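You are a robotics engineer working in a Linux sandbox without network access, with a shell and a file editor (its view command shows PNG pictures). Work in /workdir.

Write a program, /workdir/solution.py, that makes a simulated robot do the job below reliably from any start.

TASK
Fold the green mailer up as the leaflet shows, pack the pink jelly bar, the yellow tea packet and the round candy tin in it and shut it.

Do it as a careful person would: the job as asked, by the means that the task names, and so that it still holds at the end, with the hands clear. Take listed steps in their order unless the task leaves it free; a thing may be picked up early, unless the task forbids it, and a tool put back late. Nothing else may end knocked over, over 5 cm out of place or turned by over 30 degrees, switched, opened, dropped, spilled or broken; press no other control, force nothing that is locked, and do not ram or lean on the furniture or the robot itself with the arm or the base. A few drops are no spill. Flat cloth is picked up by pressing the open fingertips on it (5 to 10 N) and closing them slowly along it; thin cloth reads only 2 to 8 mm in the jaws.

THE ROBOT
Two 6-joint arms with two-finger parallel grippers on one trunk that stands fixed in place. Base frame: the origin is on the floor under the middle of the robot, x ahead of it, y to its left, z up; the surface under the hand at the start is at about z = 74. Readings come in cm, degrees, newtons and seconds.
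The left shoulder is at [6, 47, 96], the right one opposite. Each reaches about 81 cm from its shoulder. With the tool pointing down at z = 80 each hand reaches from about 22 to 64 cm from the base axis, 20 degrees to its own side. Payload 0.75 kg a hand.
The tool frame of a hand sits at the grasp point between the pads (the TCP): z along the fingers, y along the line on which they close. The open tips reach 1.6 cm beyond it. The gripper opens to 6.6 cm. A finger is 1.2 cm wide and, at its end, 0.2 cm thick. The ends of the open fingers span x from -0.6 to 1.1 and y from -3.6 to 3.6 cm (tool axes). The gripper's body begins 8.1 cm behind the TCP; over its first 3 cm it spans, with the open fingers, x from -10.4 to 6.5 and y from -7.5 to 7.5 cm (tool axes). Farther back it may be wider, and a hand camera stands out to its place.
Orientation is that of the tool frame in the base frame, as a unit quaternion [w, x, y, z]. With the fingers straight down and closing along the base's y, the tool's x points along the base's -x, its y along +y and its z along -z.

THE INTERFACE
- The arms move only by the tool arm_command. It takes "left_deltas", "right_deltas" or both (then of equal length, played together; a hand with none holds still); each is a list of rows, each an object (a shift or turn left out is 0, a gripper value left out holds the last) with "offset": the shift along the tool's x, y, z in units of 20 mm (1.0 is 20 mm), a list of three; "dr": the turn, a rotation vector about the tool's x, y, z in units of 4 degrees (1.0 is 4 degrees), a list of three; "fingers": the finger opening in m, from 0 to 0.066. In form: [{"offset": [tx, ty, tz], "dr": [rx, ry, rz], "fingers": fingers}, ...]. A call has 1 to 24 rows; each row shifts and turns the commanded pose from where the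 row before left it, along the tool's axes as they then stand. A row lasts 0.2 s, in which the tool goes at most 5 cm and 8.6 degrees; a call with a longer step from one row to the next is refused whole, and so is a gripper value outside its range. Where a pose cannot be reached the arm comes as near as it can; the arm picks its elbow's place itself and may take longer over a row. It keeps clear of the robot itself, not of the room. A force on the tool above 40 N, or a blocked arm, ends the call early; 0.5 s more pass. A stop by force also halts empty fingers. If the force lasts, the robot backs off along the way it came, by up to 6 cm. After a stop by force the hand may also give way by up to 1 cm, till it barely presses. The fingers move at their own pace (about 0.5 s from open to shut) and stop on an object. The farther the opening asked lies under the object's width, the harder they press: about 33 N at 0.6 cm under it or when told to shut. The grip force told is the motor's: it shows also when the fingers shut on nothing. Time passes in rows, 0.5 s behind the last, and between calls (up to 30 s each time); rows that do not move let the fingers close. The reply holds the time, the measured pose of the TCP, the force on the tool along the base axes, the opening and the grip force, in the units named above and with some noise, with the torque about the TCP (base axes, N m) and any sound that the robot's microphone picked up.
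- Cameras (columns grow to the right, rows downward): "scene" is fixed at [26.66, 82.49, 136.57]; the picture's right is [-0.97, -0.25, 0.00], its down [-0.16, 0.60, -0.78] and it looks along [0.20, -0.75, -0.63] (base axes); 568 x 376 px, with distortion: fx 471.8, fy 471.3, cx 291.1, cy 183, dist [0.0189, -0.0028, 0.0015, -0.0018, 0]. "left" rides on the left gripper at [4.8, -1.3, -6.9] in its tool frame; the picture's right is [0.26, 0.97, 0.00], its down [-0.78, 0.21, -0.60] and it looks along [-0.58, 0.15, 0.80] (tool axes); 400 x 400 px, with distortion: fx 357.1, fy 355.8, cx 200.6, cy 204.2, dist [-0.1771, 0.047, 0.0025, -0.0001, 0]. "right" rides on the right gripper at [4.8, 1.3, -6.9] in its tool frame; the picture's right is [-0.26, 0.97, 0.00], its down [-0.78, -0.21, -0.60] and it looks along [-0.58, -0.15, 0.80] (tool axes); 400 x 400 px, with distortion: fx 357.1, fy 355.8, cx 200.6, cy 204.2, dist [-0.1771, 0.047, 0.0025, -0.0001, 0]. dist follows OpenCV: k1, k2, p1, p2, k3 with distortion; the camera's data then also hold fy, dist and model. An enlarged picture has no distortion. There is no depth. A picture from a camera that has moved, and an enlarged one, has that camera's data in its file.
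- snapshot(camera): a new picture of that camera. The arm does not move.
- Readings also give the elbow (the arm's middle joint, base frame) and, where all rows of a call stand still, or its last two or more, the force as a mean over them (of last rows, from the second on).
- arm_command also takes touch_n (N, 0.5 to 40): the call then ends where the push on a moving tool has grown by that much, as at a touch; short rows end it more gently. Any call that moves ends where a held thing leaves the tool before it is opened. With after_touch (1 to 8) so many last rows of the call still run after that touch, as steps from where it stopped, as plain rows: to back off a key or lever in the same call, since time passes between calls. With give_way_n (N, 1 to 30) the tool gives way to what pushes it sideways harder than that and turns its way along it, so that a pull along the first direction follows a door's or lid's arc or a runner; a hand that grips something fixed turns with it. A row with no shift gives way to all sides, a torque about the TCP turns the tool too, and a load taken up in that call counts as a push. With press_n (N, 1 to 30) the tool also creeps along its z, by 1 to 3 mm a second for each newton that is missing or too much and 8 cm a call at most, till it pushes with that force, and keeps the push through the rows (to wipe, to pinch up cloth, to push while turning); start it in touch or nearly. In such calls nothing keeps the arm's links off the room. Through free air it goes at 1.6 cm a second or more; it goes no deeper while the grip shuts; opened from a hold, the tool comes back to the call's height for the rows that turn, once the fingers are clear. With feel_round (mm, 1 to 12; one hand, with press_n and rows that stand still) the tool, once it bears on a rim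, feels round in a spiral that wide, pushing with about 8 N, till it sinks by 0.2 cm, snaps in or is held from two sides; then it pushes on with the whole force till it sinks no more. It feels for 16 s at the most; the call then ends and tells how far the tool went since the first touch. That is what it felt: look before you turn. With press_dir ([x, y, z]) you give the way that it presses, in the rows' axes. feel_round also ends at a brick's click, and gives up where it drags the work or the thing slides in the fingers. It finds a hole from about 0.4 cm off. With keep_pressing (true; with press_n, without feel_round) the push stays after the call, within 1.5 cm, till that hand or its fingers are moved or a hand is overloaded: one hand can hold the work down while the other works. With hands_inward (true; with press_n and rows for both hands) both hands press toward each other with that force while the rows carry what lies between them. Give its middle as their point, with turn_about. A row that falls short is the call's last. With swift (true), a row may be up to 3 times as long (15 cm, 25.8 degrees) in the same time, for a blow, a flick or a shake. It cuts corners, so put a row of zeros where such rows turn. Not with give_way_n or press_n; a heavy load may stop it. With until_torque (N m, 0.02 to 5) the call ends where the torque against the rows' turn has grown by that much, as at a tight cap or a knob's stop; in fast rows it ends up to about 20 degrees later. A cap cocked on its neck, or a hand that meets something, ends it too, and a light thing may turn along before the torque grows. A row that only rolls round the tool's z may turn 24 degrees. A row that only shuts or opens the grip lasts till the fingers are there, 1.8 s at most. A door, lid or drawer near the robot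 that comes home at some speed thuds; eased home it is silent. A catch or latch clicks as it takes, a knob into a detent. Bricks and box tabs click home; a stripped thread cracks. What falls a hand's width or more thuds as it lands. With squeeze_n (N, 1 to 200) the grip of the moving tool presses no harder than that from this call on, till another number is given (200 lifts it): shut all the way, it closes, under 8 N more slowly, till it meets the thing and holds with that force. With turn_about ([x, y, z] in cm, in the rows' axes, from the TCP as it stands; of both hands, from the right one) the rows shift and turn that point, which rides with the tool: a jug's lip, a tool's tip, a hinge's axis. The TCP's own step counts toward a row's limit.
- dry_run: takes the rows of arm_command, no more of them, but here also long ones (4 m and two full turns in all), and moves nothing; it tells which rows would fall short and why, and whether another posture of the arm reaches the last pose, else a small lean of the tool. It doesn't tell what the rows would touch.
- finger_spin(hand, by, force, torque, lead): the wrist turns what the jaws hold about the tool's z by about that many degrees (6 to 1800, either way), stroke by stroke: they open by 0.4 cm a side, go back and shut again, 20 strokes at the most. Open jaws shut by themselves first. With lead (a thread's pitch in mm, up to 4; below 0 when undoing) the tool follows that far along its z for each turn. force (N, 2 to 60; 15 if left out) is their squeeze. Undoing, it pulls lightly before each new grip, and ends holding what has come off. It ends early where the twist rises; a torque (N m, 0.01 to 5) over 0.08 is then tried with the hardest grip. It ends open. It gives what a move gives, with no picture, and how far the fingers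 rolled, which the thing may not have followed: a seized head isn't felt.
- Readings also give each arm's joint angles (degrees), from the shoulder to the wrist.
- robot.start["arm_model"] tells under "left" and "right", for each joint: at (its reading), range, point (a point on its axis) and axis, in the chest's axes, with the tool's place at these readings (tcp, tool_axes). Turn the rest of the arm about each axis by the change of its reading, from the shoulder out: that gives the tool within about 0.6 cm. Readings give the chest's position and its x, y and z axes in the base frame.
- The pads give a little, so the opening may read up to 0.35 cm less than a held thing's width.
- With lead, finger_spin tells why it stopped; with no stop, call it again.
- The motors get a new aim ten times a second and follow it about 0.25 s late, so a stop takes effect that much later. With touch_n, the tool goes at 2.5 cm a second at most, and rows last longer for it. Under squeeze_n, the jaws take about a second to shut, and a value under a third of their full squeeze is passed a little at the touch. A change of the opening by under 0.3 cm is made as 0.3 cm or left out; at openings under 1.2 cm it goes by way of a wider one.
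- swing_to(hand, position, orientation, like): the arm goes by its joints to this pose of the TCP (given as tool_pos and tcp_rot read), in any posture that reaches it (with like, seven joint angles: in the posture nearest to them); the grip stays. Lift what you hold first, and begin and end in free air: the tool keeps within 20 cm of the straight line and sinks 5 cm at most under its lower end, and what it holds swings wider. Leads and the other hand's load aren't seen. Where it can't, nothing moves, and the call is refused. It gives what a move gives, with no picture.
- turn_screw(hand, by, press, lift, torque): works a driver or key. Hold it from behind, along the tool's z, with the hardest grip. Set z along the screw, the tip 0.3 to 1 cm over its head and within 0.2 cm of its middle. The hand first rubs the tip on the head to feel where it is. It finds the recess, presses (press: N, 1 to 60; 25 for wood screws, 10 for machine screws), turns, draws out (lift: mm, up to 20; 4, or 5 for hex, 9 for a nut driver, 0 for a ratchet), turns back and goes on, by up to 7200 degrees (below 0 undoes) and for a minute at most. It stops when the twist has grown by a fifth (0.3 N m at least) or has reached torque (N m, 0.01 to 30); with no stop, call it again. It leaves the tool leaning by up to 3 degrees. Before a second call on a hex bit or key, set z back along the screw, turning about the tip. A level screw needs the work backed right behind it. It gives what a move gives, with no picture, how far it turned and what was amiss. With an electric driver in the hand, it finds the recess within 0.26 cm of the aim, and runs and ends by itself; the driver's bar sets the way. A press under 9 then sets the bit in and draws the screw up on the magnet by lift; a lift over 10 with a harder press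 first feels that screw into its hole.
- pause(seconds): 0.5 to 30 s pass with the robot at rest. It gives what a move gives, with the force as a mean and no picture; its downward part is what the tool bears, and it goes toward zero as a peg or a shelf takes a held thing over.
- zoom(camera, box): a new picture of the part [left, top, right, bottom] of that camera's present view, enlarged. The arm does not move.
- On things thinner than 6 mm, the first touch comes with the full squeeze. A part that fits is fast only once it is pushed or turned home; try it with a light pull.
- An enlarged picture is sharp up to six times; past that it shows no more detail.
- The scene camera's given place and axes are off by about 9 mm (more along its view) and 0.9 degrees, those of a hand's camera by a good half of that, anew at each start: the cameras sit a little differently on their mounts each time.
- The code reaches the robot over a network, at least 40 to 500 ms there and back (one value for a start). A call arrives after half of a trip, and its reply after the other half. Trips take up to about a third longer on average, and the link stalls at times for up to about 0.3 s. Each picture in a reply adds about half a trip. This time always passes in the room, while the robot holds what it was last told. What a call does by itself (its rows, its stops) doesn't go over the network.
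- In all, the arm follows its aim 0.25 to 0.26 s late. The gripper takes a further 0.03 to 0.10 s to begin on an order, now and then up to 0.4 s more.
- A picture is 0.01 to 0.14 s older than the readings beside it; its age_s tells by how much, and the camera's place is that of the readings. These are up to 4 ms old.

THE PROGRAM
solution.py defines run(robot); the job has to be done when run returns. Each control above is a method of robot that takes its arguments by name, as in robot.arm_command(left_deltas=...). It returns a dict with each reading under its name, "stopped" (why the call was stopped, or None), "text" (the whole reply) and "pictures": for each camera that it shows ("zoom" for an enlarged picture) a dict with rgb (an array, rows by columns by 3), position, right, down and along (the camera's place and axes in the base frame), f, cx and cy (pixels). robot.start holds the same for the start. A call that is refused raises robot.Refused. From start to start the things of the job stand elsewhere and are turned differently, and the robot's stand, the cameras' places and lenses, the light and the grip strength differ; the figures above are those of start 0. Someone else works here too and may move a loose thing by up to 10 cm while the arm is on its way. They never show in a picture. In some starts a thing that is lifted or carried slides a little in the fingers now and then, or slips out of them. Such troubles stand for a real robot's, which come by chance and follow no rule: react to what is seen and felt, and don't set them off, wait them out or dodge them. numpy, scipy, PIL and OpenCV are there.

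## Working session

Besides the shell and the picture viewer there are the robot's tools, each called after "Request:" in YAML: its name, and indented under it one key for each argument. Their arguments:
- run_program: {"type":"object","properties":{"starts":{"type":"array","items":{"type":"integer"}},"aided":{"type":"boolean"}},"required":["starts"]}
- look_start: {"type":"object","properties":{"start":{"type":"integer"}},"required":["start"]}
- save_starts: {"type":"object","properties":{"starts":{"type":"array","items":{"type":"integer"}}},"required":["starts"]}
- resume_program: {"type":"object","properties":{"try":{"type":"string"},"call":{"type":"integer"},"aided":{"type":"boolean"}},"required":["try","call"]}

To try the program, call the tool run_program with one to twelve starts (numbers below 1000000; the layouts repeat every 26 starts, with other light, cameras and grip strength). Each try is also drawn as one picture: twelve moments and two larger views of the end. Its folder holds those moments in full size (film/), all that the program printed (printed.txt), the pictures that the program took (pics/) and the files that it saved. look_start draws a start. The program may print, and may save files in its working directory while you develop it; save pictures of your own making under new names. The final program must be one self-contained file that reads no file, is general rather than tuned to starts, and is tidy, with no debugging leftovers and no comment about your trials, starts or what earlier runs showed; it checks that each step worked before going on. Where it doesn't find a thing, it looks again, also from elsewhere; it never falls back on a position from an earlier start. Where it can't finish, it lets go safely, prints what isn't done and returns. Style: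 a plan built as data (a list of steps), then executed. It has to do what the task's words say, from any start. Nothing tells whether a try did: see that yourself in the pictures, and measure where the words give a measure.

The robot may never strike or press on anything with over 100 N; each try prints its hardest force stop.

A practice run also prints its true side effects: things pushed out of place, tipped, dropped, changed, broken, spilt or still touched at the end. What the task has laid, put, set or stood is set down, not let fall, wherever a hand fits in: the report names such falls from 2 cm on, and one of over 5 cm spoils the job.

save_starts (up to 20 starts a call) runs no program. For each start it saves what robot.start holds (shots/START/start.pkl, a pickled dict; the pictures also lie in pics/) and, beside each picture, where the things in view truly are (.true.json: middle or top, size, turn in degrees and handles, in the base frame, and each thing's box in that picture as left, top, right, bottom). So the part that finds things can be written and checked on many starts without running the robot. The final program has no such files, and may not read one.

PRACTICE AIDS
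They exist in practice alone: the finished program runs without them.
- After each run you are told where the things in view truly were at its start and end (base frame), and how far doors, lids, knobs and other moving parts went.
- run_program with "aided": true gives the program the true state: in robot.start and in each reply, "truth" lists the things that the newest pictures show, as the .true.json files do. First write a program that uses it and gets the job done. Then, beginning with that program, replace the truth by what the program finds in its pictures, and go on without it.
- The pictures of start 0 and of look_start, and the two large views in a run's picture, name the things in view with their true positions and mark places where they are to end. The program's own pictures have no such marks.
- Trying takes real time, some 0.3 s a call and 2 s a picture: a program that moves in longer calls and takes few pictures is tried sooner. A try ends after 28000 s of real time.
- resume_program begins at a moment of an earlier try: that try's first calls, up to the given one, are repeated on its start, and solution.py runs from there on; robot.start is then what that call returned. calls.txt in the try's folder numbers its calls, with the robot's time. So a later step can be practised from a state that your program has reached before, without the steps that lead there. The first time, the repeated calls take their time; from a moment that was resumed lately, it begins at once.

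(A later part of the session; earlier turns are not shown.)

```bash
cd /workdir && cat src/cell.py
```

```text
# A key is one pose of a hand in the mailer's frame: the place of a fingertip (finger -1 or 1; 0 is midway between
# them), the hand's roll and lean, the opening, and the force with which the tip pushes.
POINT, ROLL, LEAN, OPENING, FINGER, PUSH = slice(0, 3), 3, slice(4, 6), 6, 7, slice(8, 11)
OPEN = 6.6


def key(point, roll=0, lean=(0, 0), opening=0, finger=0, push=(0, 0, 0)):
    return np.array([*point, roll, *lean, opening, finger, *push], float)


def moved(k, shift=(0, 0, 0), push=(0, 0, 0), opening=None):
    return key(k[POINT] + shift, k[ROLL], k[LEAN], k[OPENING] if opening is None else opening, k[FINGER], push)


def mirror(k, side):
    return k * [1, side, 1, side, 1, side, 1, side, 1, side, 1]


def key_pose(k):
    R = tool_axes(k[ROLL], k[LEAN])
    return frame(R, k[POINT] - R @ (TIP + [0, k[FINGER] * k[OPENING] / 2, 0]))


def turned(k, point, turn):
    """The key turned about a point by a rotation vector (degrees)."""
    R = rot(np.radians(turn))
    axes = R @ tool_axes(k[ROLL], k[LEAN])
    lean = np.degrees(np.arccos(min(-axes[2, 2], 1))) * unit(1e-9 - axes[:2, 2])
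    rest = tool_axes(k[ROLL], lean).T @ axes
    return key(point + R @ (k[POINT] - point), k[ROLL] - np.degrees(np.arctan2(rest[1, 0], rest[0, 0])), lean,
               k[OPENING], k[FINGER], k[PUSH])


def set_on(k, level, force=0):
    """The key raised or lowered till the fingers bear on this level."""
    lowest = apply(key_pose(k), np.vstack(hand_hulls("left", k[OPENING])[:2]))[:, 2].min()
    return moved(k, (0, 0, level - lowest), (0, 0, -force))


def between(a, b, step, turn):
    count = int(max(np.linalg.norm(b[POINT] - a[POINT]) / step, gap(key_pose(a), key_pose(b))[1] / turn,
                    abs(b[ROLL] - a[ROLL]) / turn, abs(b[OPENING] - a[OPENING]) / 1.6,
                    np.abs(b[PUSH] - a[PUSH]).max() / 6)) + 1
    return [a + (b - a) * (k + 1) / count for k in range(count)]


def standing(place):
    """The mailer's frame for a place on the table (x, y, heading)."""
    return frame(rz(np.radians(place[2])), (*place[:2], TABLE_Z))


def other(hand):
    return HANDS[hand == "left"]


class Cell:
    """Both arms, what is known of the things on the table, and moves among them."""

    HOME = {"left": frame(tool_axes(0), (24, 52, 96)), "right": frame(tool_axes(0), (28, -30, 100))}

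    def __init__(self, robot):
        self.robot = robot
        self.arms = Arms(robot)
        self.box = np.eye(4)
        self.folds = {}
        self.things = {}
        self.keys = {}
        self.leaflet_x = 59.0

    def obstacles(self, hand):
        frames = panel_frames(self.folds, self.box)
        arm = self.arms[other(hand)]
        elbow, wrist, pose = arm.kin.links(arm.q + arm.offset)
        forearm = np.linspace(wrist, elbow, 12)[:, None] + 4 * np.vstack([np.eye(3), -np.eye(3)])
        body = apply(pose, hand_shape(arm.hand, round(arm.opening))[2])
        return np.vstack([apply(frames[name], points) for name, points in CARD_POINTS.items()]
                         + [body, forearm.reshape(-1, 3), *self.things.values()])

    def clearance(self, hand, pose, opening, cloud):
        planes, corners, _ = hand_shape(hand, round(2 * opening) / 2)
        local = apply(inverse(pose), cloud)
        local = local[(np.abs(local - [-2.5, 0, -9]) < [13, 11, 14]).all(axis=1)]
        x, _, z = apply(pose, corners).T
        gaps = [3.0, z.min() - TABLE_Z, (self.leaflet_x + 0.3 * (z - TABLE_Z) - x).min()]
        if len(local):
            gaps += [(local @ part[:, :3].T + part[:, 3]).max(axis=1).min() for part in planes]
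        return min(gaps)

    def route(self, hand, goal, opening):
        """Joint paths through free air from where the hand is to a pose: away, across, and in."""
        arm, cloud = self.arms[hand], self.obstacles(hand)
        ends = [arm.q + arm.offset, arm.kin.solve(goal)]
        if not arm.allows(ends[1], opening):
            raise Trouble(f"the {hand} hand does not reach")
        openings = [arm.opening, opening]

        def stretch(a, b):
            fine = [arm.kin.pose(a + (b - a) * t) for t in np.linspace(0, 1, 5)]
            count = int(4 * max(max(d / 3.8, t / 7.6) for d, t in map(gap, fine, fine[1:]))) + 1
            return list(np.linspace(a, b, count + 1)[1:])

        def free(a, b, widths, margins):
            count = 2 * len(stretch(a, b))
            for t in np.random.default_rng(0).permutation(count) + 1:
                q = a + (b - a) * t / count
                margin = margins[0] + (margins[1] - margins[0]) * t / count
                if any(not arm.allows(q, w) or self.clearance(hand, arm.kin.pose(q), w, cloud) < margin for w in widths):
                    return False
            return True

        gates = []
        for q, width in zip(ends, openings):
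            pose = arm.kin.pose(q)
            near = min(self.clearance(hand, pose, width, cloud) - 0.3, 1.2)
            inward = unit((arm.kin.shoulder - pose[:3, 3]) * [1, 1, 0])
            shifts = [UP * up - pose[:3, 2] * back + inward * pull
                      for up, back, pull in product((0, 2.5, 6, 11, 17), (0, 3, 8), (0, 6))]
            tries = [(np.linalg.norm(s), arm.kin.solve(frame(pose[:3, :3], pose[:3, 3] + s))) for s in shifts]
            gates.append([(cost, gate) for cost, gate in tries
                          if arm.allows(gate, width) and free(q, gate, [width], (min(near, 0.3), 1.2))])
        pairs = sorted(product(*gates), key=lambda pair: pair[0][0] + pair[1][0])
        for middle in ([], [arm.kin.solve(self.HOME[hand])]):
            for (_, first), (_, last) in pairs:
                stops = [first, *middle, last]
                if all(free(a, b, set(openings), (1.2, 1.2)) for a, b in zip(stops, stops[1:])):
                    away = stretch(ends[0], first) if first is not ends[0] else []
                    across = sum((stretch(a, b) for a, b in zip(stops, stops[1:])), [])
                    path = away + across + stretch(last, ends[1])
                    return [arm.kin.pose(q) for q in path], [openings[0]] * len(away) + [opening]
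        raise Trouble(f"the {hand} hand finds no free way")

    def reach(self, hand, pose, opening):
        self.arms.settle(hand)
        path, openings = self.route(hand, pose, opening)
        self.arms.play({hand: path}, {hand: openings}, free=True)

    def travel(self, hand, k):
        self.reach(hand, self.box @ key_pose(k), k[OPENING])
        self.keys[hand] = k

    def park(self, hand, opening=OPEN):
        self.reach(hand, self.HOME[hand], opening)

    def follow(self, hand, keys, step=1.5, turn=7.5, grip=None, rest=False, **options):
        """Move from the hand's last key through these, pushing as they say."""
        rows = []
        for k in keys:
            rows += between(self.keys[hand], k, step, turn)
            self.keys[hand] = k
        self.arms.play({hand: [self.box @ key_pose(k) for k in rows]},
                       {hand: [k[OPENING] for k in rows] if grip is None else grip},
                       {hand: [(apply(self.box, k[POINT]), self.box[:3, :3] @ k[PUSH]) for k in rows]}, rest, **options)

    def play(self, moves):
        for hand, keys, options in moves:
            if options is None:
                self.travel(hand, keys[0])
            else:
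                self.follow(hand, keys, **options)

    def room(self, moves, places, detail=False):
        """For each place of the mailer (x, y, heading), the least room (cm) that these moves would have."""
        boxes = np.array([standing(place) for place in places])

        def placed(points):
            x, y = (boxes[:, :2, :2] @ points[:, :2].T + places[:, :2, None]).transpose(1, 0, 2)
            return x, y, points[:, 2] + TABLE_Z

        def off_board(x, y, z):
            u, v = (np.abs(row[0] * x + row[1] * y + row[3]) for row in inverse(self.board)[:2])
            return np.minimum(np.maximum(np.maximum(u - 6, v - 12.5), z - TABLE_Z - 1),
                              np.maximum(np.maximum(u - 4, v - 11), z - TABLE_Z - 2.8)).min(axis=1)

        frames = panel_frames(self.folds)
        x, y, z = placed(np.vstack([apply(frames[name], np.insert(PANELS[name][3], 2, 0, axis=1)) for name in NAMES]))
        rooms = {'card-body': np.maximum(x - 17.5, z - 84).min(axis=1), 'card-leaflet': (self.leaflet_x + 0.3 * (z - TABLE_Z) - x).min(axis=1) + 1,
                 'card-board': off_board(x, y, z) - 0.5, 'edge': places[:, 0] - self.table_x - 3}
        for hand in HANDS:
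            arm = self.arms[hand]
            keys = []
            for mover, stops, options in moves:
                for k in stops if mover == hand else ():
                    keys += [k] if options is None or not keys else between(keys[-1], k, 6, 15)
            keys = np.array(keys)
            if not len(keys):
                continue
            poses = np.array([key_pose(k) for k in keys])
            q, spare = arm.kin.solve_all(boxes[:, None] @ poses)
            q = np.degrees(q - arm.offset)
            rooms[hand + '-reach'] = np.minimum((spare - 1) / 1.5, (68.5 - q[..., 1]) / 2).min(axis=1)
            rooms[hand + '-roll'] = (170 - np.abs(q[..., [3, 5]]).max(axis=(1, 2))) / 5
            rooms[hand + '-pitch'] = np.minimum(q[..., 4] - 8, 120 - q[..., 4]).min(axis=1) / 3
            points = np.vstack([apply(pose, hand_shape(hand, round(k[OPENING]))[1]) for pose, k in zip(poses, keys)])
            x, y, z = placed(points[points[:, 2] < 14])
            rooms[hand + '-body'] = np.maximum(x - 18.4, z - 84.4).min(axis=1)
            rooms[hand + '-leaflet'] = (self.leaflet_x + 0.3 * (z - TABLE_Z) - x).min(axis=1)
            rooms[hand + '-board'] = off_board(x, y, z)
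            pressing = keys[keys[:, PUSH][:, 2] < 0]
            if len(pressing):
                rooms[hand + '-edge'] = placed(pressing[:, POINT])[0].min(axis=1) - self.table_x + 1
        return rooms if detail else np.min(list(rooms.values()), axis=0)

    def place(self):
        return np.array([*self.box[:2, 3], np.degrees(np.arctan2(self.box[1, 0], self.box[0, 0]))])

    def slide(self, place):
        """Press the flat blank with a fingertip of each hand and draw it to a place."""
        start = self.place()
        places = np.linspace(start, place, int(np.linalg.norm((place - start) / [1.2, 1.2, 4])) + 2)
        for step in places[1:-1]:
            x = apply(standing((0, 0, step[2])), np.vstack(list(CARD_POINTS.values())))[:, 0]
            step[0] = min(max(step[0], 17.5 - x.min()), self.leaflet_x + 0.3 - x.max())
        paths = {}
        for hand, side, lean in (("left", 1, 10), ("right", -1, 30)):
            arm = self.arms[hand]
            for x, y in ((0, 11), (3, 11), (8, 10), (0, 17), (15, 6)):
                k = set_on(key((0, 0, 0), 0, (5, side * lean)), CARD)
                points = np.array([apply(standing(step), (x, side * y, 0)) for step in places])
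                points += 0.03 * (points - points[0])
                poses = [frame(p=point) @ key_pose(k) for point in points]
                if points[:, 0].min() > self.table_x + 1.5 and all(arm.allows(arm.kin.solve(pose), 0) for pose in poses):
                    paths[hand] = poses, points
                    break
            else:
                raise Trouble(f"the {hand} hand finds no place to draw the mailer by")
        for hand, (poses, _) in paths.items():
            self.reach(hand, frame(p=2 * UP) @ poses[0], 0)
        hands = list(paths)

        def go(rows, forces):
            self.arms.play(rows, None, {hand: [(apply(pose, TIP), force) for pose, force in zip(rows[hand], forces[hand])]
                                        for hand in hands}, rest=False)

        go({hand: [frame(p=UP) @ paths[hand][0][0]] + [paths[hand][0][0]] * 4 for hand in hands},
           {hand: np.outer((0, 0, 5, 9, 9), -UP) for hand in hands})
        rows = {hand: paths[hand][0][1:] for hand in hands}
        pulls = {hand: [4 * unit(step + 1e-6) - 9 * UP for step in np.diff(paths[hand][1], axis=0)] for hand in hands}
        for _ in range(3):
            go(rows, pulls)
            misses = {hand: (apply(paths[hand][0][-1], TIP) - apply(self.arms[hand].true, TIP)) * [1, 1, 0] for hand in hands}
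            if max(map(np.linalg.norm, misses.values())) < 0.4:
                break
            rows = {hand: [frame(p=misses[hand]) @ rows[hand][-1]] * 3 for hand in hands}
            pulls = {hand: pulls[hand][-1:] * 3 for hand in hands}
        go({hand: [frame(p=up * UP) @ self.arms[hand].true for up in (0, 0, 1, 2)] for hand in hands},
           {hand: np.outer((6, 0, 0, 0), -UP) for hand in hands})
        self.box = standing(place)

    def drag(self, hand, place, followed=False):
        """Draw the mailer to a place with the hand that grips it; the other hand may keep its place on it."""
        start = self.place()
        places = np.linspace(start, place, int(np.linalg.norm((place - start) / [1.5, 1.5, 5])) + 2)
        self.arms.play({h: [standing(step) @ key_pose(moved(self.keys[h], 0.3 * UP)) for step in places]
                        + [standing(place) @ key_pose(self.keys[h])] for h in (HANDS if followed else [hand])})
        self.box = standing(place)

    def spot(self, moves, enough=3.0):
        """A place near the mailer's present one where these moves have room."""
        here = self.place()
        places = np.array(list(product(np.arange(26, 49, 2.0), np.arange(0, 30, 3.0), range(-50, 51, 10))))
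        for fine in (False, True):
            places = np.vstack([here, places])
            effort = np.linalg.norm((places - here) / [1, 1, 4], axis=1)
            worth = np.minimum(self.room(moves, places), enough) - 0.03 * effort
            best = places[np.argsort(-worth)[:4]]
            places = (best[:, None] + list(product((-1, 0, 1), (-1.5, 0, 1.5), (-5, 0, 5)))).reshape(-1, 3)
        return best[0]

    def bring(self, hand, moves, followed=False):
        """With the hand that grips it, bring the mailer to where these moves have room."""
        place = self.spot([to(h, self.keys[h]) for h in (HANDS if followed else [hand])] + moves)
        if np.any(place != self.place()):
            self.drag(hand, place, followed)
        self.look()
```

```bash
cd /workdir && cat src/ops.py src/x_20.py src/dev.py
```

```text
# A move is (hand, keys, options). With options None the hand travels through free air to its one key.
def cos(a):
    return np.cos(np.radians(a))


def sin(a):
    return np.sin(np.radians(a))


def to(hand, k):
    return hand, [k], None


def along(hand, keys, **options):
    return hand, list(keys), options


def side_of(hand):
    return 1 if hand == "left" else -1


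def holding(hand, k, force, moves):
    """These moves, while a fingertip presses the card down."""
    k = set_on(k, CARD, force)
    return [to(hand, moved(k, 2 * UP)), along(hand, [moved(k), k], step=0.8, rest=True), *moves,
            along(hand, [moved(k), moved(k, 2.2 * UP)], step=1.0)]


def on_wall(end, radius, angle, y, off=0.0):
    """A point by the front (end -1) or back (end 1) wall, off cm outside its plane."""
    return end * (5.15 + radius * cos(angle) + off * sin(angle)), y, CARD / 2 + radius * sin(angle) - off * cos(angle)


def front_grip(hand, y=4.5, lean=35, wall=98):
    return turned(mirror(key((-5.15, y, 2.8), -90, (0, lean)), side_of(hand)), (-5.15, 0, CARD / 2), (0, wall - 90, 0))


def back_grip(hand, wall):
    return turned(mirror(key((5.15, 6.7, 2.9), -90, (0, 55)), side_of(hand)), (5.15, 0, CARD / 2), (0, 90 - wall, 0))


def drawn_back(k, distance, opening):
    return moved(k, -distance * key_pose(k)[:3, 2], opening=opening)


def pinch(hand, k):
    return [to(hand, moved(k, (-0.5, 0, 4.5), opening=4.5)),
            along(hand, [moved(k, (-0.8, 0, 0), opening=4.5), moved(k, opening=2), k, k, k], rest=True)]


def let_go(hand, k):
    return [along(hand, [k, moved(k, (-0.4, 0, 0), opening=4.5), moved(k, (-0.5, 0, 4.5), opening=4.5)])]


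def lid_key(a, y=4.8, radius=11.8):
    return key(on_wall(1, radius, a, y), max(18 - a * 1.05, -92), (-15 + min(a, 60) * 0.25, 53 + min(a, 40) * 0.35), OPEN, 1)


def under_lid(grip):
    at = lid_key
    raised = turned(turned(grip, (25.9, 0, 0), (0, 9, 0)), (25.9, -6, 0), (4, 0, 0))
    return [to('left', moved(at(0, 14), 1.5 * UP)), along('right', [raised]),
            along('left', [at(1.5, 14), at(1.5, 9), at(2)]), along('right', [grip])]


def raise_back():
    at = lid_key
    return [along('left', [at(a) for a in (8, 18, 32, 48)], step=2), along('left', [at(a) for a in (63, 75, 88)], step=2),
            along('left', [at(a, 4) for a in (75, 55, 38)] + [at(36, 15)], step=3)]


def crease_back(rest):
    def at(a, y=3.8):
        return lid_key(a, y, 12.8)

    return [to('left', at(rest - 14, 15)), along('left', [at(rest - 14), at(rest + 5)], step=2),
            along('left', [at(a) for a in (60, 75, 90, 105, 120)], step=2), along('left', [at(a) for a in (132, 140)], step=2),
            along('left', [at(147)], step=2),
            along('left', [at(a) for a in (125, 105, 85, 66)] + [at(66, 15)], step=3)]


HOLD_BACK = key((-1, -2.5, 0), 180, (-12, -38))
HOLD_STRIP = key((0, -15.5, 0), 90, (0, -42), OPEN)


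def fold_ear(hand, end, wall, start=0, squeeze=0.9):
    """Sweep an ear of the front (end -1) or back (end 1) wall inward, and squeeze it against that wall."""
    def at(angle, radius, height, lean, opening=0):
        point = 5.15 - radius * sin(angle) + 0.2 * cos(angle), 8 + radius * cos(angle) + 0.6 * sin(angle), height
        k = key(np.multiply(point, (end, 1, 1)), -90, (0, lean), opening, -end)
        return mirror(turned(k, (end * 5.15, 0, CARD / 2), (0, end * (90 - wall), 0)), side_of(hand))

    def backed(angle, radius, height, lean, behind):
        return at(angle, radius, height, lean, radius * sin(angle) - 0.2 * cos(angle) + 0.15 + behind)

    flat = 180 - np.degrees(np.arcsin((squeeze - 0.35) / 2.8))
    return [to(hand, at(start - 28, 5.4, 1.8, 42)),
            along(hand, [at(a, 3.3, 1.8, 42) for a in np.linspace(start - 24, 68, 4)], step=1.2),
            along(hand, [backed(72, 3.3, 1.8, 44, 1.2), backed(100, 3.2, 2.0, 48, 0.9), backed(125, 3.1, 2.3, 52, 0.5)], step=1.2),
            along(hand, [backed(150, 2.9, 2.7, 56, 0.1)] + [backed(flat, 2.8, 2.8, 57, 0)] * 3, step=1.2),
            along(hand, [backed(140, 3.0, 2.6, 55, 0.8), backed(100, 3.3, 2.2, 50, 1.2), backed(65, 4.8, 2.2, 46, 1.2)], step=2)]


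def rock(hand, grip, side, top=55):
    def at(angle):
        return turned(moved(grip, -0.2 * UP * (angle > 0)), (0, side * 8.33, 0), (-side * angle, 0, 0))

    return [along(hand, [at(a) for a in np.linspace(0, top, 7)[1:]], step=2), along(hand, [at(a) for a in np.linspace(top, 0, 5)[1:]], step=3)]


def strip_key(hand, y, z, lean, roll, opening=0, push=0):
    """The inner finger's tip by a side wall."""
    return mirror(key((-0.6, y, z), roll, (-4 - (roll + 174) / 15, lean), opening, 1, (0, 0, -push)), side_of(hand))


def astride(hand, y, z, outer_z, outer_y=8.45, push=0):
    lean = np.degrees(np.arctan2(z - outer_z, outer_y - y))
    return strip_key(hand, y, z, lean, -172 + 0.6 * lean, np.hypot(z - outer_z, outer_y - y), push)


def raise_strip(hand):
    def at(angle, radius, lean):
        return strip_key(hand, 8.33 + radius * cos(angle), 0.15 + radius * sin(angle), lean, -174 + 1.8 * lean)

    return [to(hand, at(7, 14, 40)),
            along(hand, [at(8, 10.5, 40), at(25, 10, 42), at(45, 9.8, 40), at(65, 9.6, 35), at(85, 9.6, 28)], step=2)]


def roll_strip(hand):
    def at(angle, radius, lean, opening=0):
        return strip_key(hand, 8.0 + radius * cos(angle), 5.95 + radius * sin(angle), lean, -174 + 1.8 * lean, opening)

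    return [along(hand, [at(110, 3.8, 24), at(135, 3.8, 15, 3), astride(hand, 4.5, 7.6, 7.0, 11.0),
                         astride(hand, 4.3, 6.4, 5.0, 10.4), astride(hand, 4.3, 6.0, 4.9, 8.6)], step=1.2),
            along(hand, [astride(hand, 4.4, 5.3, 4.5), astride(hand, 4.6, 4.6, 4.2), astride(hand, 5.0, 3.6, 3.4),
                         astride(hand, 5.6, 2.9, 2.9), astride(hand, 6.3, 3.0, 3.0)], step=0.8),
            along(hand, [astride(hand, 7.2, 3.4, 3.4, 8.4)] * 2, step=0.8)]


def seat_tab(hand, opening=0.8):
    def at(z, push):
        return astride(hand, 7.9 - opening / 2, z, z, 7.9 + opening / 2, push)

    return [along(hand, [at(3.4, 0)] * 2), along(hand, [at(2.2, 8), at(1.4, 10)], step=0.4)]


def leave_strip(hand):
    return [along(hand, [astride(hand, 6.4, 2.6, 2.6, 9.6), astride(hand, 6.4, 8, 8, 9.6)], step=2)]


def on_lid(angle, s, y, off=0.0):
    """A point s cm from the lid's crease and off cm outside its plane; the lid stands upright at angle 0."""
    return 5.15 - s * sin(angle) + off * cos(angle), y, 5.95 + s * cos(angle) + off * sin(angle)


def open_lid(hand, start=0, end=-50):
    def at(angle, off=-0.4):
        return mirror(key(on_lid(angle, 8, 4.5, off), -130, (-30 - 0.3 * angle, 42)), side_of(hand))

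    return [to(hand, at(start, -2.5)), along(hand, [at(a) for a in np.linspace(start, end, 5)], step=2),
            along(hand, [at(end / 2), at(0, -1)], step=3)]
def run(robot):
    c = Lab(robot, 6, ('046_start6', 132)); c.look()
    G = moved(front_grip('left', 2.5, 40, 89), 0.8 * UP)
    c.play(pinch('left', G))
    M = open_lid('right'); c.bring('left', M); c.play(M); c.park('right'); c.look()
    M = fold_back_ear('right', 89) + fold_front_ear('right', 89); c.bring('left', M); c.play(M); c.park('right'); c.look()
    M = rock('left', G, -1); c.bring('left', M); c.play(M); c.look(); c.zoom()
    M = raise_strip('right'); c.bring('left', M); c.play(M)
    M = roll_strip('right'); c.bring('left', M + seat_tab('right') + leave_strip('right'), True); c.play(M)
    for opening in (0.8, 0.7, 0.85):
        c.play(seat_tab('right', opening))
        if 'click' in c.arms.text: break
        c.play([along('right', [astride('right', 7.2, 2, 2, 8.6), astride('right', 7.2, 3.4, 3.4, 8.6)])])
    c.play(leave_strip('right')); c.park('right'); c.look()
    c.play(let_go('left', G)); c.park('left')
    if not LOCAL: c.zoom(); r = c.robot.pause(seconds=1); c.log('left')


import pickle, sys
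LOG = []
LOCAL = False


class Spy:
    """Development only: records every call."""
    def __init__(self, robot):
        self.r = robot
        self.start = robot.start
        self.Refused = robot.Refused
        self.last = robot.start
        self.n = 0

    def __getattr__(self, name):
        def call(**kw):
            r = getattr(self.r, name)(**kw)
            self.n += 1
            if name != 'dry_run': self.last = r
            if LOCAL: return r
            with open('text.txt', 'a') as f: print('---', self.n, name, {k: (len(v) if k.endswith('deltas') else v) for k, v in kw.items()}, r.get('stopped'), '\n' + r['text'], file=f)
            return r
        return call


def truth_box(truth):
    th = {t['name']: t for t in truth}
    m = th['green mailer']
    a = np.radians(m['yaw'] + 90)
    return frame(rz(a), [m['centre'][0], m['centre'][1], TABLE_Z])


def angles(truth):
    found = {t['name'][13:]: t['now'] for t in truth if 'now' in t}
    th = {t['name'][13:]: t for t in truth if 'pivot' in t}
    m = [t for t in truth if t['name'] == 'green mailer']
    if m and m[0]['tilt'] < 2:
        B = inverse(truth_box(truth))
        for wall, e, kids in (('back wall', 1, ('lid', 'left back ear', 'right back ear')), ('front wall', -1, ('left front ear', 'right front ear'))):
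            P = [apply(B, th[k]['pivot']) for k in kids if k in th]
            if wall not in found and P:
                found[wall] = float(np.mean([np.degrees(np.arctan2(p[2] - 0.15, e * p[0] - 5.15)) for p in P]))
    return found


def say(*a):
    with open('log.txt', 'a') as f:
        print(*a, file=f)


def fine_box(truth):
    P = []; Q = []
    ref = {'back wall': (5.15, 0), 'front wall': (-5.15, 0)}
    for n, s in (('left', 1), ('right', -1)):
        ref.update({n + ' outer wall': (0, s * 8.33)})
    for t in truth:
        if t['name'][13:] in ref: P.append(ref[t['name'][13:]]); Q.append(t['pivot'][:2])
    if len(P) < 3:
        return truth_box(truth)
    P = np.array(P); Q = np.array(Q); p = P - P.mean(0); q = Q - Q.mean(0)
    a = np.arctan2((p[:, 0] * q[:, 1] - p[:, 1] * q[:, 0]).sum(), (p * q).sum())
    return frame(rz(a), [*(Q.mean(0) - rz(a)[:2, :2] @ P.mean(0)), 74])


def brief(truth):
    m = [t for t in truth if t['name'] == 'green mailer']
    s = ' '.join(''.join(w[0] for w in k.split()) + f'={v:.0f}' for k, v in sorted(angles(truth).items()) if abs(v) >= 1)
    return (f"{m[0]['centre']} {m[0]['yaw']} t{m[0]['tilt']} " if m else '') + s


def zoom_at(robot, cam, p, size):
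    d = np.array(p) - cam['position']; z = d @ cam['along']
    u = cam['cx'] + cam['f'] * d @ cam['right'] / z; v = cam['cy'] + cam['f'] * d @ cam['down'] / z
    w = size / 2 * cam['f'] / z
    return robot.zoom(camera='scene', box=[int(max(u - w, 0)), int(max(v - w * .66, 0)), int(min(u + w, 568)), int(min(v + w * .66, 376))])


TRUTHNAME = {'front wall': 'front', 'back wall': 'back', 'lid': 'lid', 'flap': 'flap', 'tuck flap': 'flap'}
for s_ in ('left', 'right'):
    TRUTHNAME.update({s_ + ' front ear': s_ + ' front ear', s_ + ' back ear': s_ + ' back ear', s_ + ' lid wing': s_ + ' wing', s_ + ' outer wall': s_ + ' outer', s_ + ' wall top': s_ + ' top', s_ + ' inner wall': s_ + ' inner'})


class Lab(Cell):
    """Development only: uses the true state, logs, and saves its state for resuming."""
    OFFSETS = {6: ([-0.2, -0.6, 0.6, 0.3, -0.2, 1.9], [-0.1, -0.3, 0.4, 1, -0.6, 2.3]),
               1: ([-0.2, 0.8, -1.1, 0.7, 1.4, -2.0], [-1.6, -0.3, 0.1, 4.8, 0.4, 2.4])}

    def __init__(self, robot, start, resume=None):
        np.set_printoptions(precision=2, suppress=True, linewidth=200)
        super().__init__(Spy(robot)); A = self.arms
        self.states = {}
        self.board, self.table_x, self.leaflet_x = frame(rz(np.radians(-78)), (38.3, -24, 74)), 20, 59
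        if resume and not LOCAL:
            self.states = pickle.load(open(f'/workdir/runs/{resume[0]}/state.pkl', 'rb'))
            self.cam, self.box, arms, self.keys, *rest = self.states[resume[1]]
            if rest: self.folds = rest[0]
            self.robot.n = resume[1]
            for h in HANDS:
                A[h].aim, A[h].way, A[h].trim, A[h].opening, A[h].offset, A[h].goal = arms[h]
        else:
            self.cam = {k: v for k, v in robot.start['pictures']['scene'].items() if k != 'rgb'}
            if LOCAL: start = None
            for h, o in zip(HANDS, self.OFFSETS.get(start, ([0] * 6, [0] * 6))): A[h].offset = np.radians(o)
            for h in HANDS: A.swing(h, frame(A[h].pose[:3, :3], A[h].pose[:3, 3] + [0, 0, 1.0]))
            self.look()

    def save(self):
        A = self.arms
        if LOCAL: return
        self.states[self.robot.n] = (self.cam, self.box, {h: (A[h].aim.copy(), A[h].way.copy(), A[h].trim.copy(), A[h].opening, A[h].offset, A[h].goal) for h in HANDS}, dict(self.keys), dict(self.folds))
        pickle.dump(self.states, open('state.pkl', 'wb'))

    def look(self):
        t = self.robot.last['truth']
        self.box = fine_box(t); self.folds.update({TRUTHNAME[k]: v for k, v in angles(t).items()})

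    def log(self, h, tag=''):
        r = self.robot.last; self.folds.update({TRUTHNAME[k]: v for k, v in angles(r['truth']).items()}); self.save()
        w = self.arms[h].width / 2; T = inverse(self.box) @ self.arms[h].true; f = self.keys[h][FINGER] if h in self.keys else 0
        say(self.robot.n, r['time'], tag, h[0], apply(T, TIP + [0, f * w, 0]), f'w{2*w:.2f}/{r[h + "_gripper_force"]:.0f}', np.round(self.box[:3, :3].T @ self.arms[h].force).astype(int), brief(r['truth']), r.get('touch', ''), 'CLICK' if 'click' in r['text'] else '')
        if LOCAL: self.robot.r.snap(f'{self.robot.n} {tag}')

    def zoom(self, p=(0, 0, 3), size=35):
        r = zoom_at(self.robot, self.cam, apply(self.box, p), size); self.save()
        return r

    def follow(self, hand, keys, *a, **kw):
        tag = sys._getframe(1).f_code.co_name
        try: super().follow(hand, keys, *a, **kw)
        except Stopped as e: self.log(hand, 'STOP ' + str(e)); say(self.robot.last['text'][-400:]); raise
        self.log(hand, tag)

    def travel(self, hand, k):
        super().travel(hand, k); self.log(hand, 'to')

    def park(self, hand, *a):
        super().park(hand, *a); self.log(hand, 'park')

    def slide(self, place):
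        say('slide', self.place(), '->', place); super().slide(np.array(place, float)); self.log('left', 'slid')

    def drag(self, hand, place, *a):
        super().drag(hand, np.array(place, float), *a); self.log(hand, 'dragged')

    def spot(self, moves, *a):
        p = super().spot(moves, *a)
        say('spot', p, {n: round(float(v[0]), 1) for n, v in self.room(moves, p[None], True).items() if v[0] < 2.5})
        return p
```

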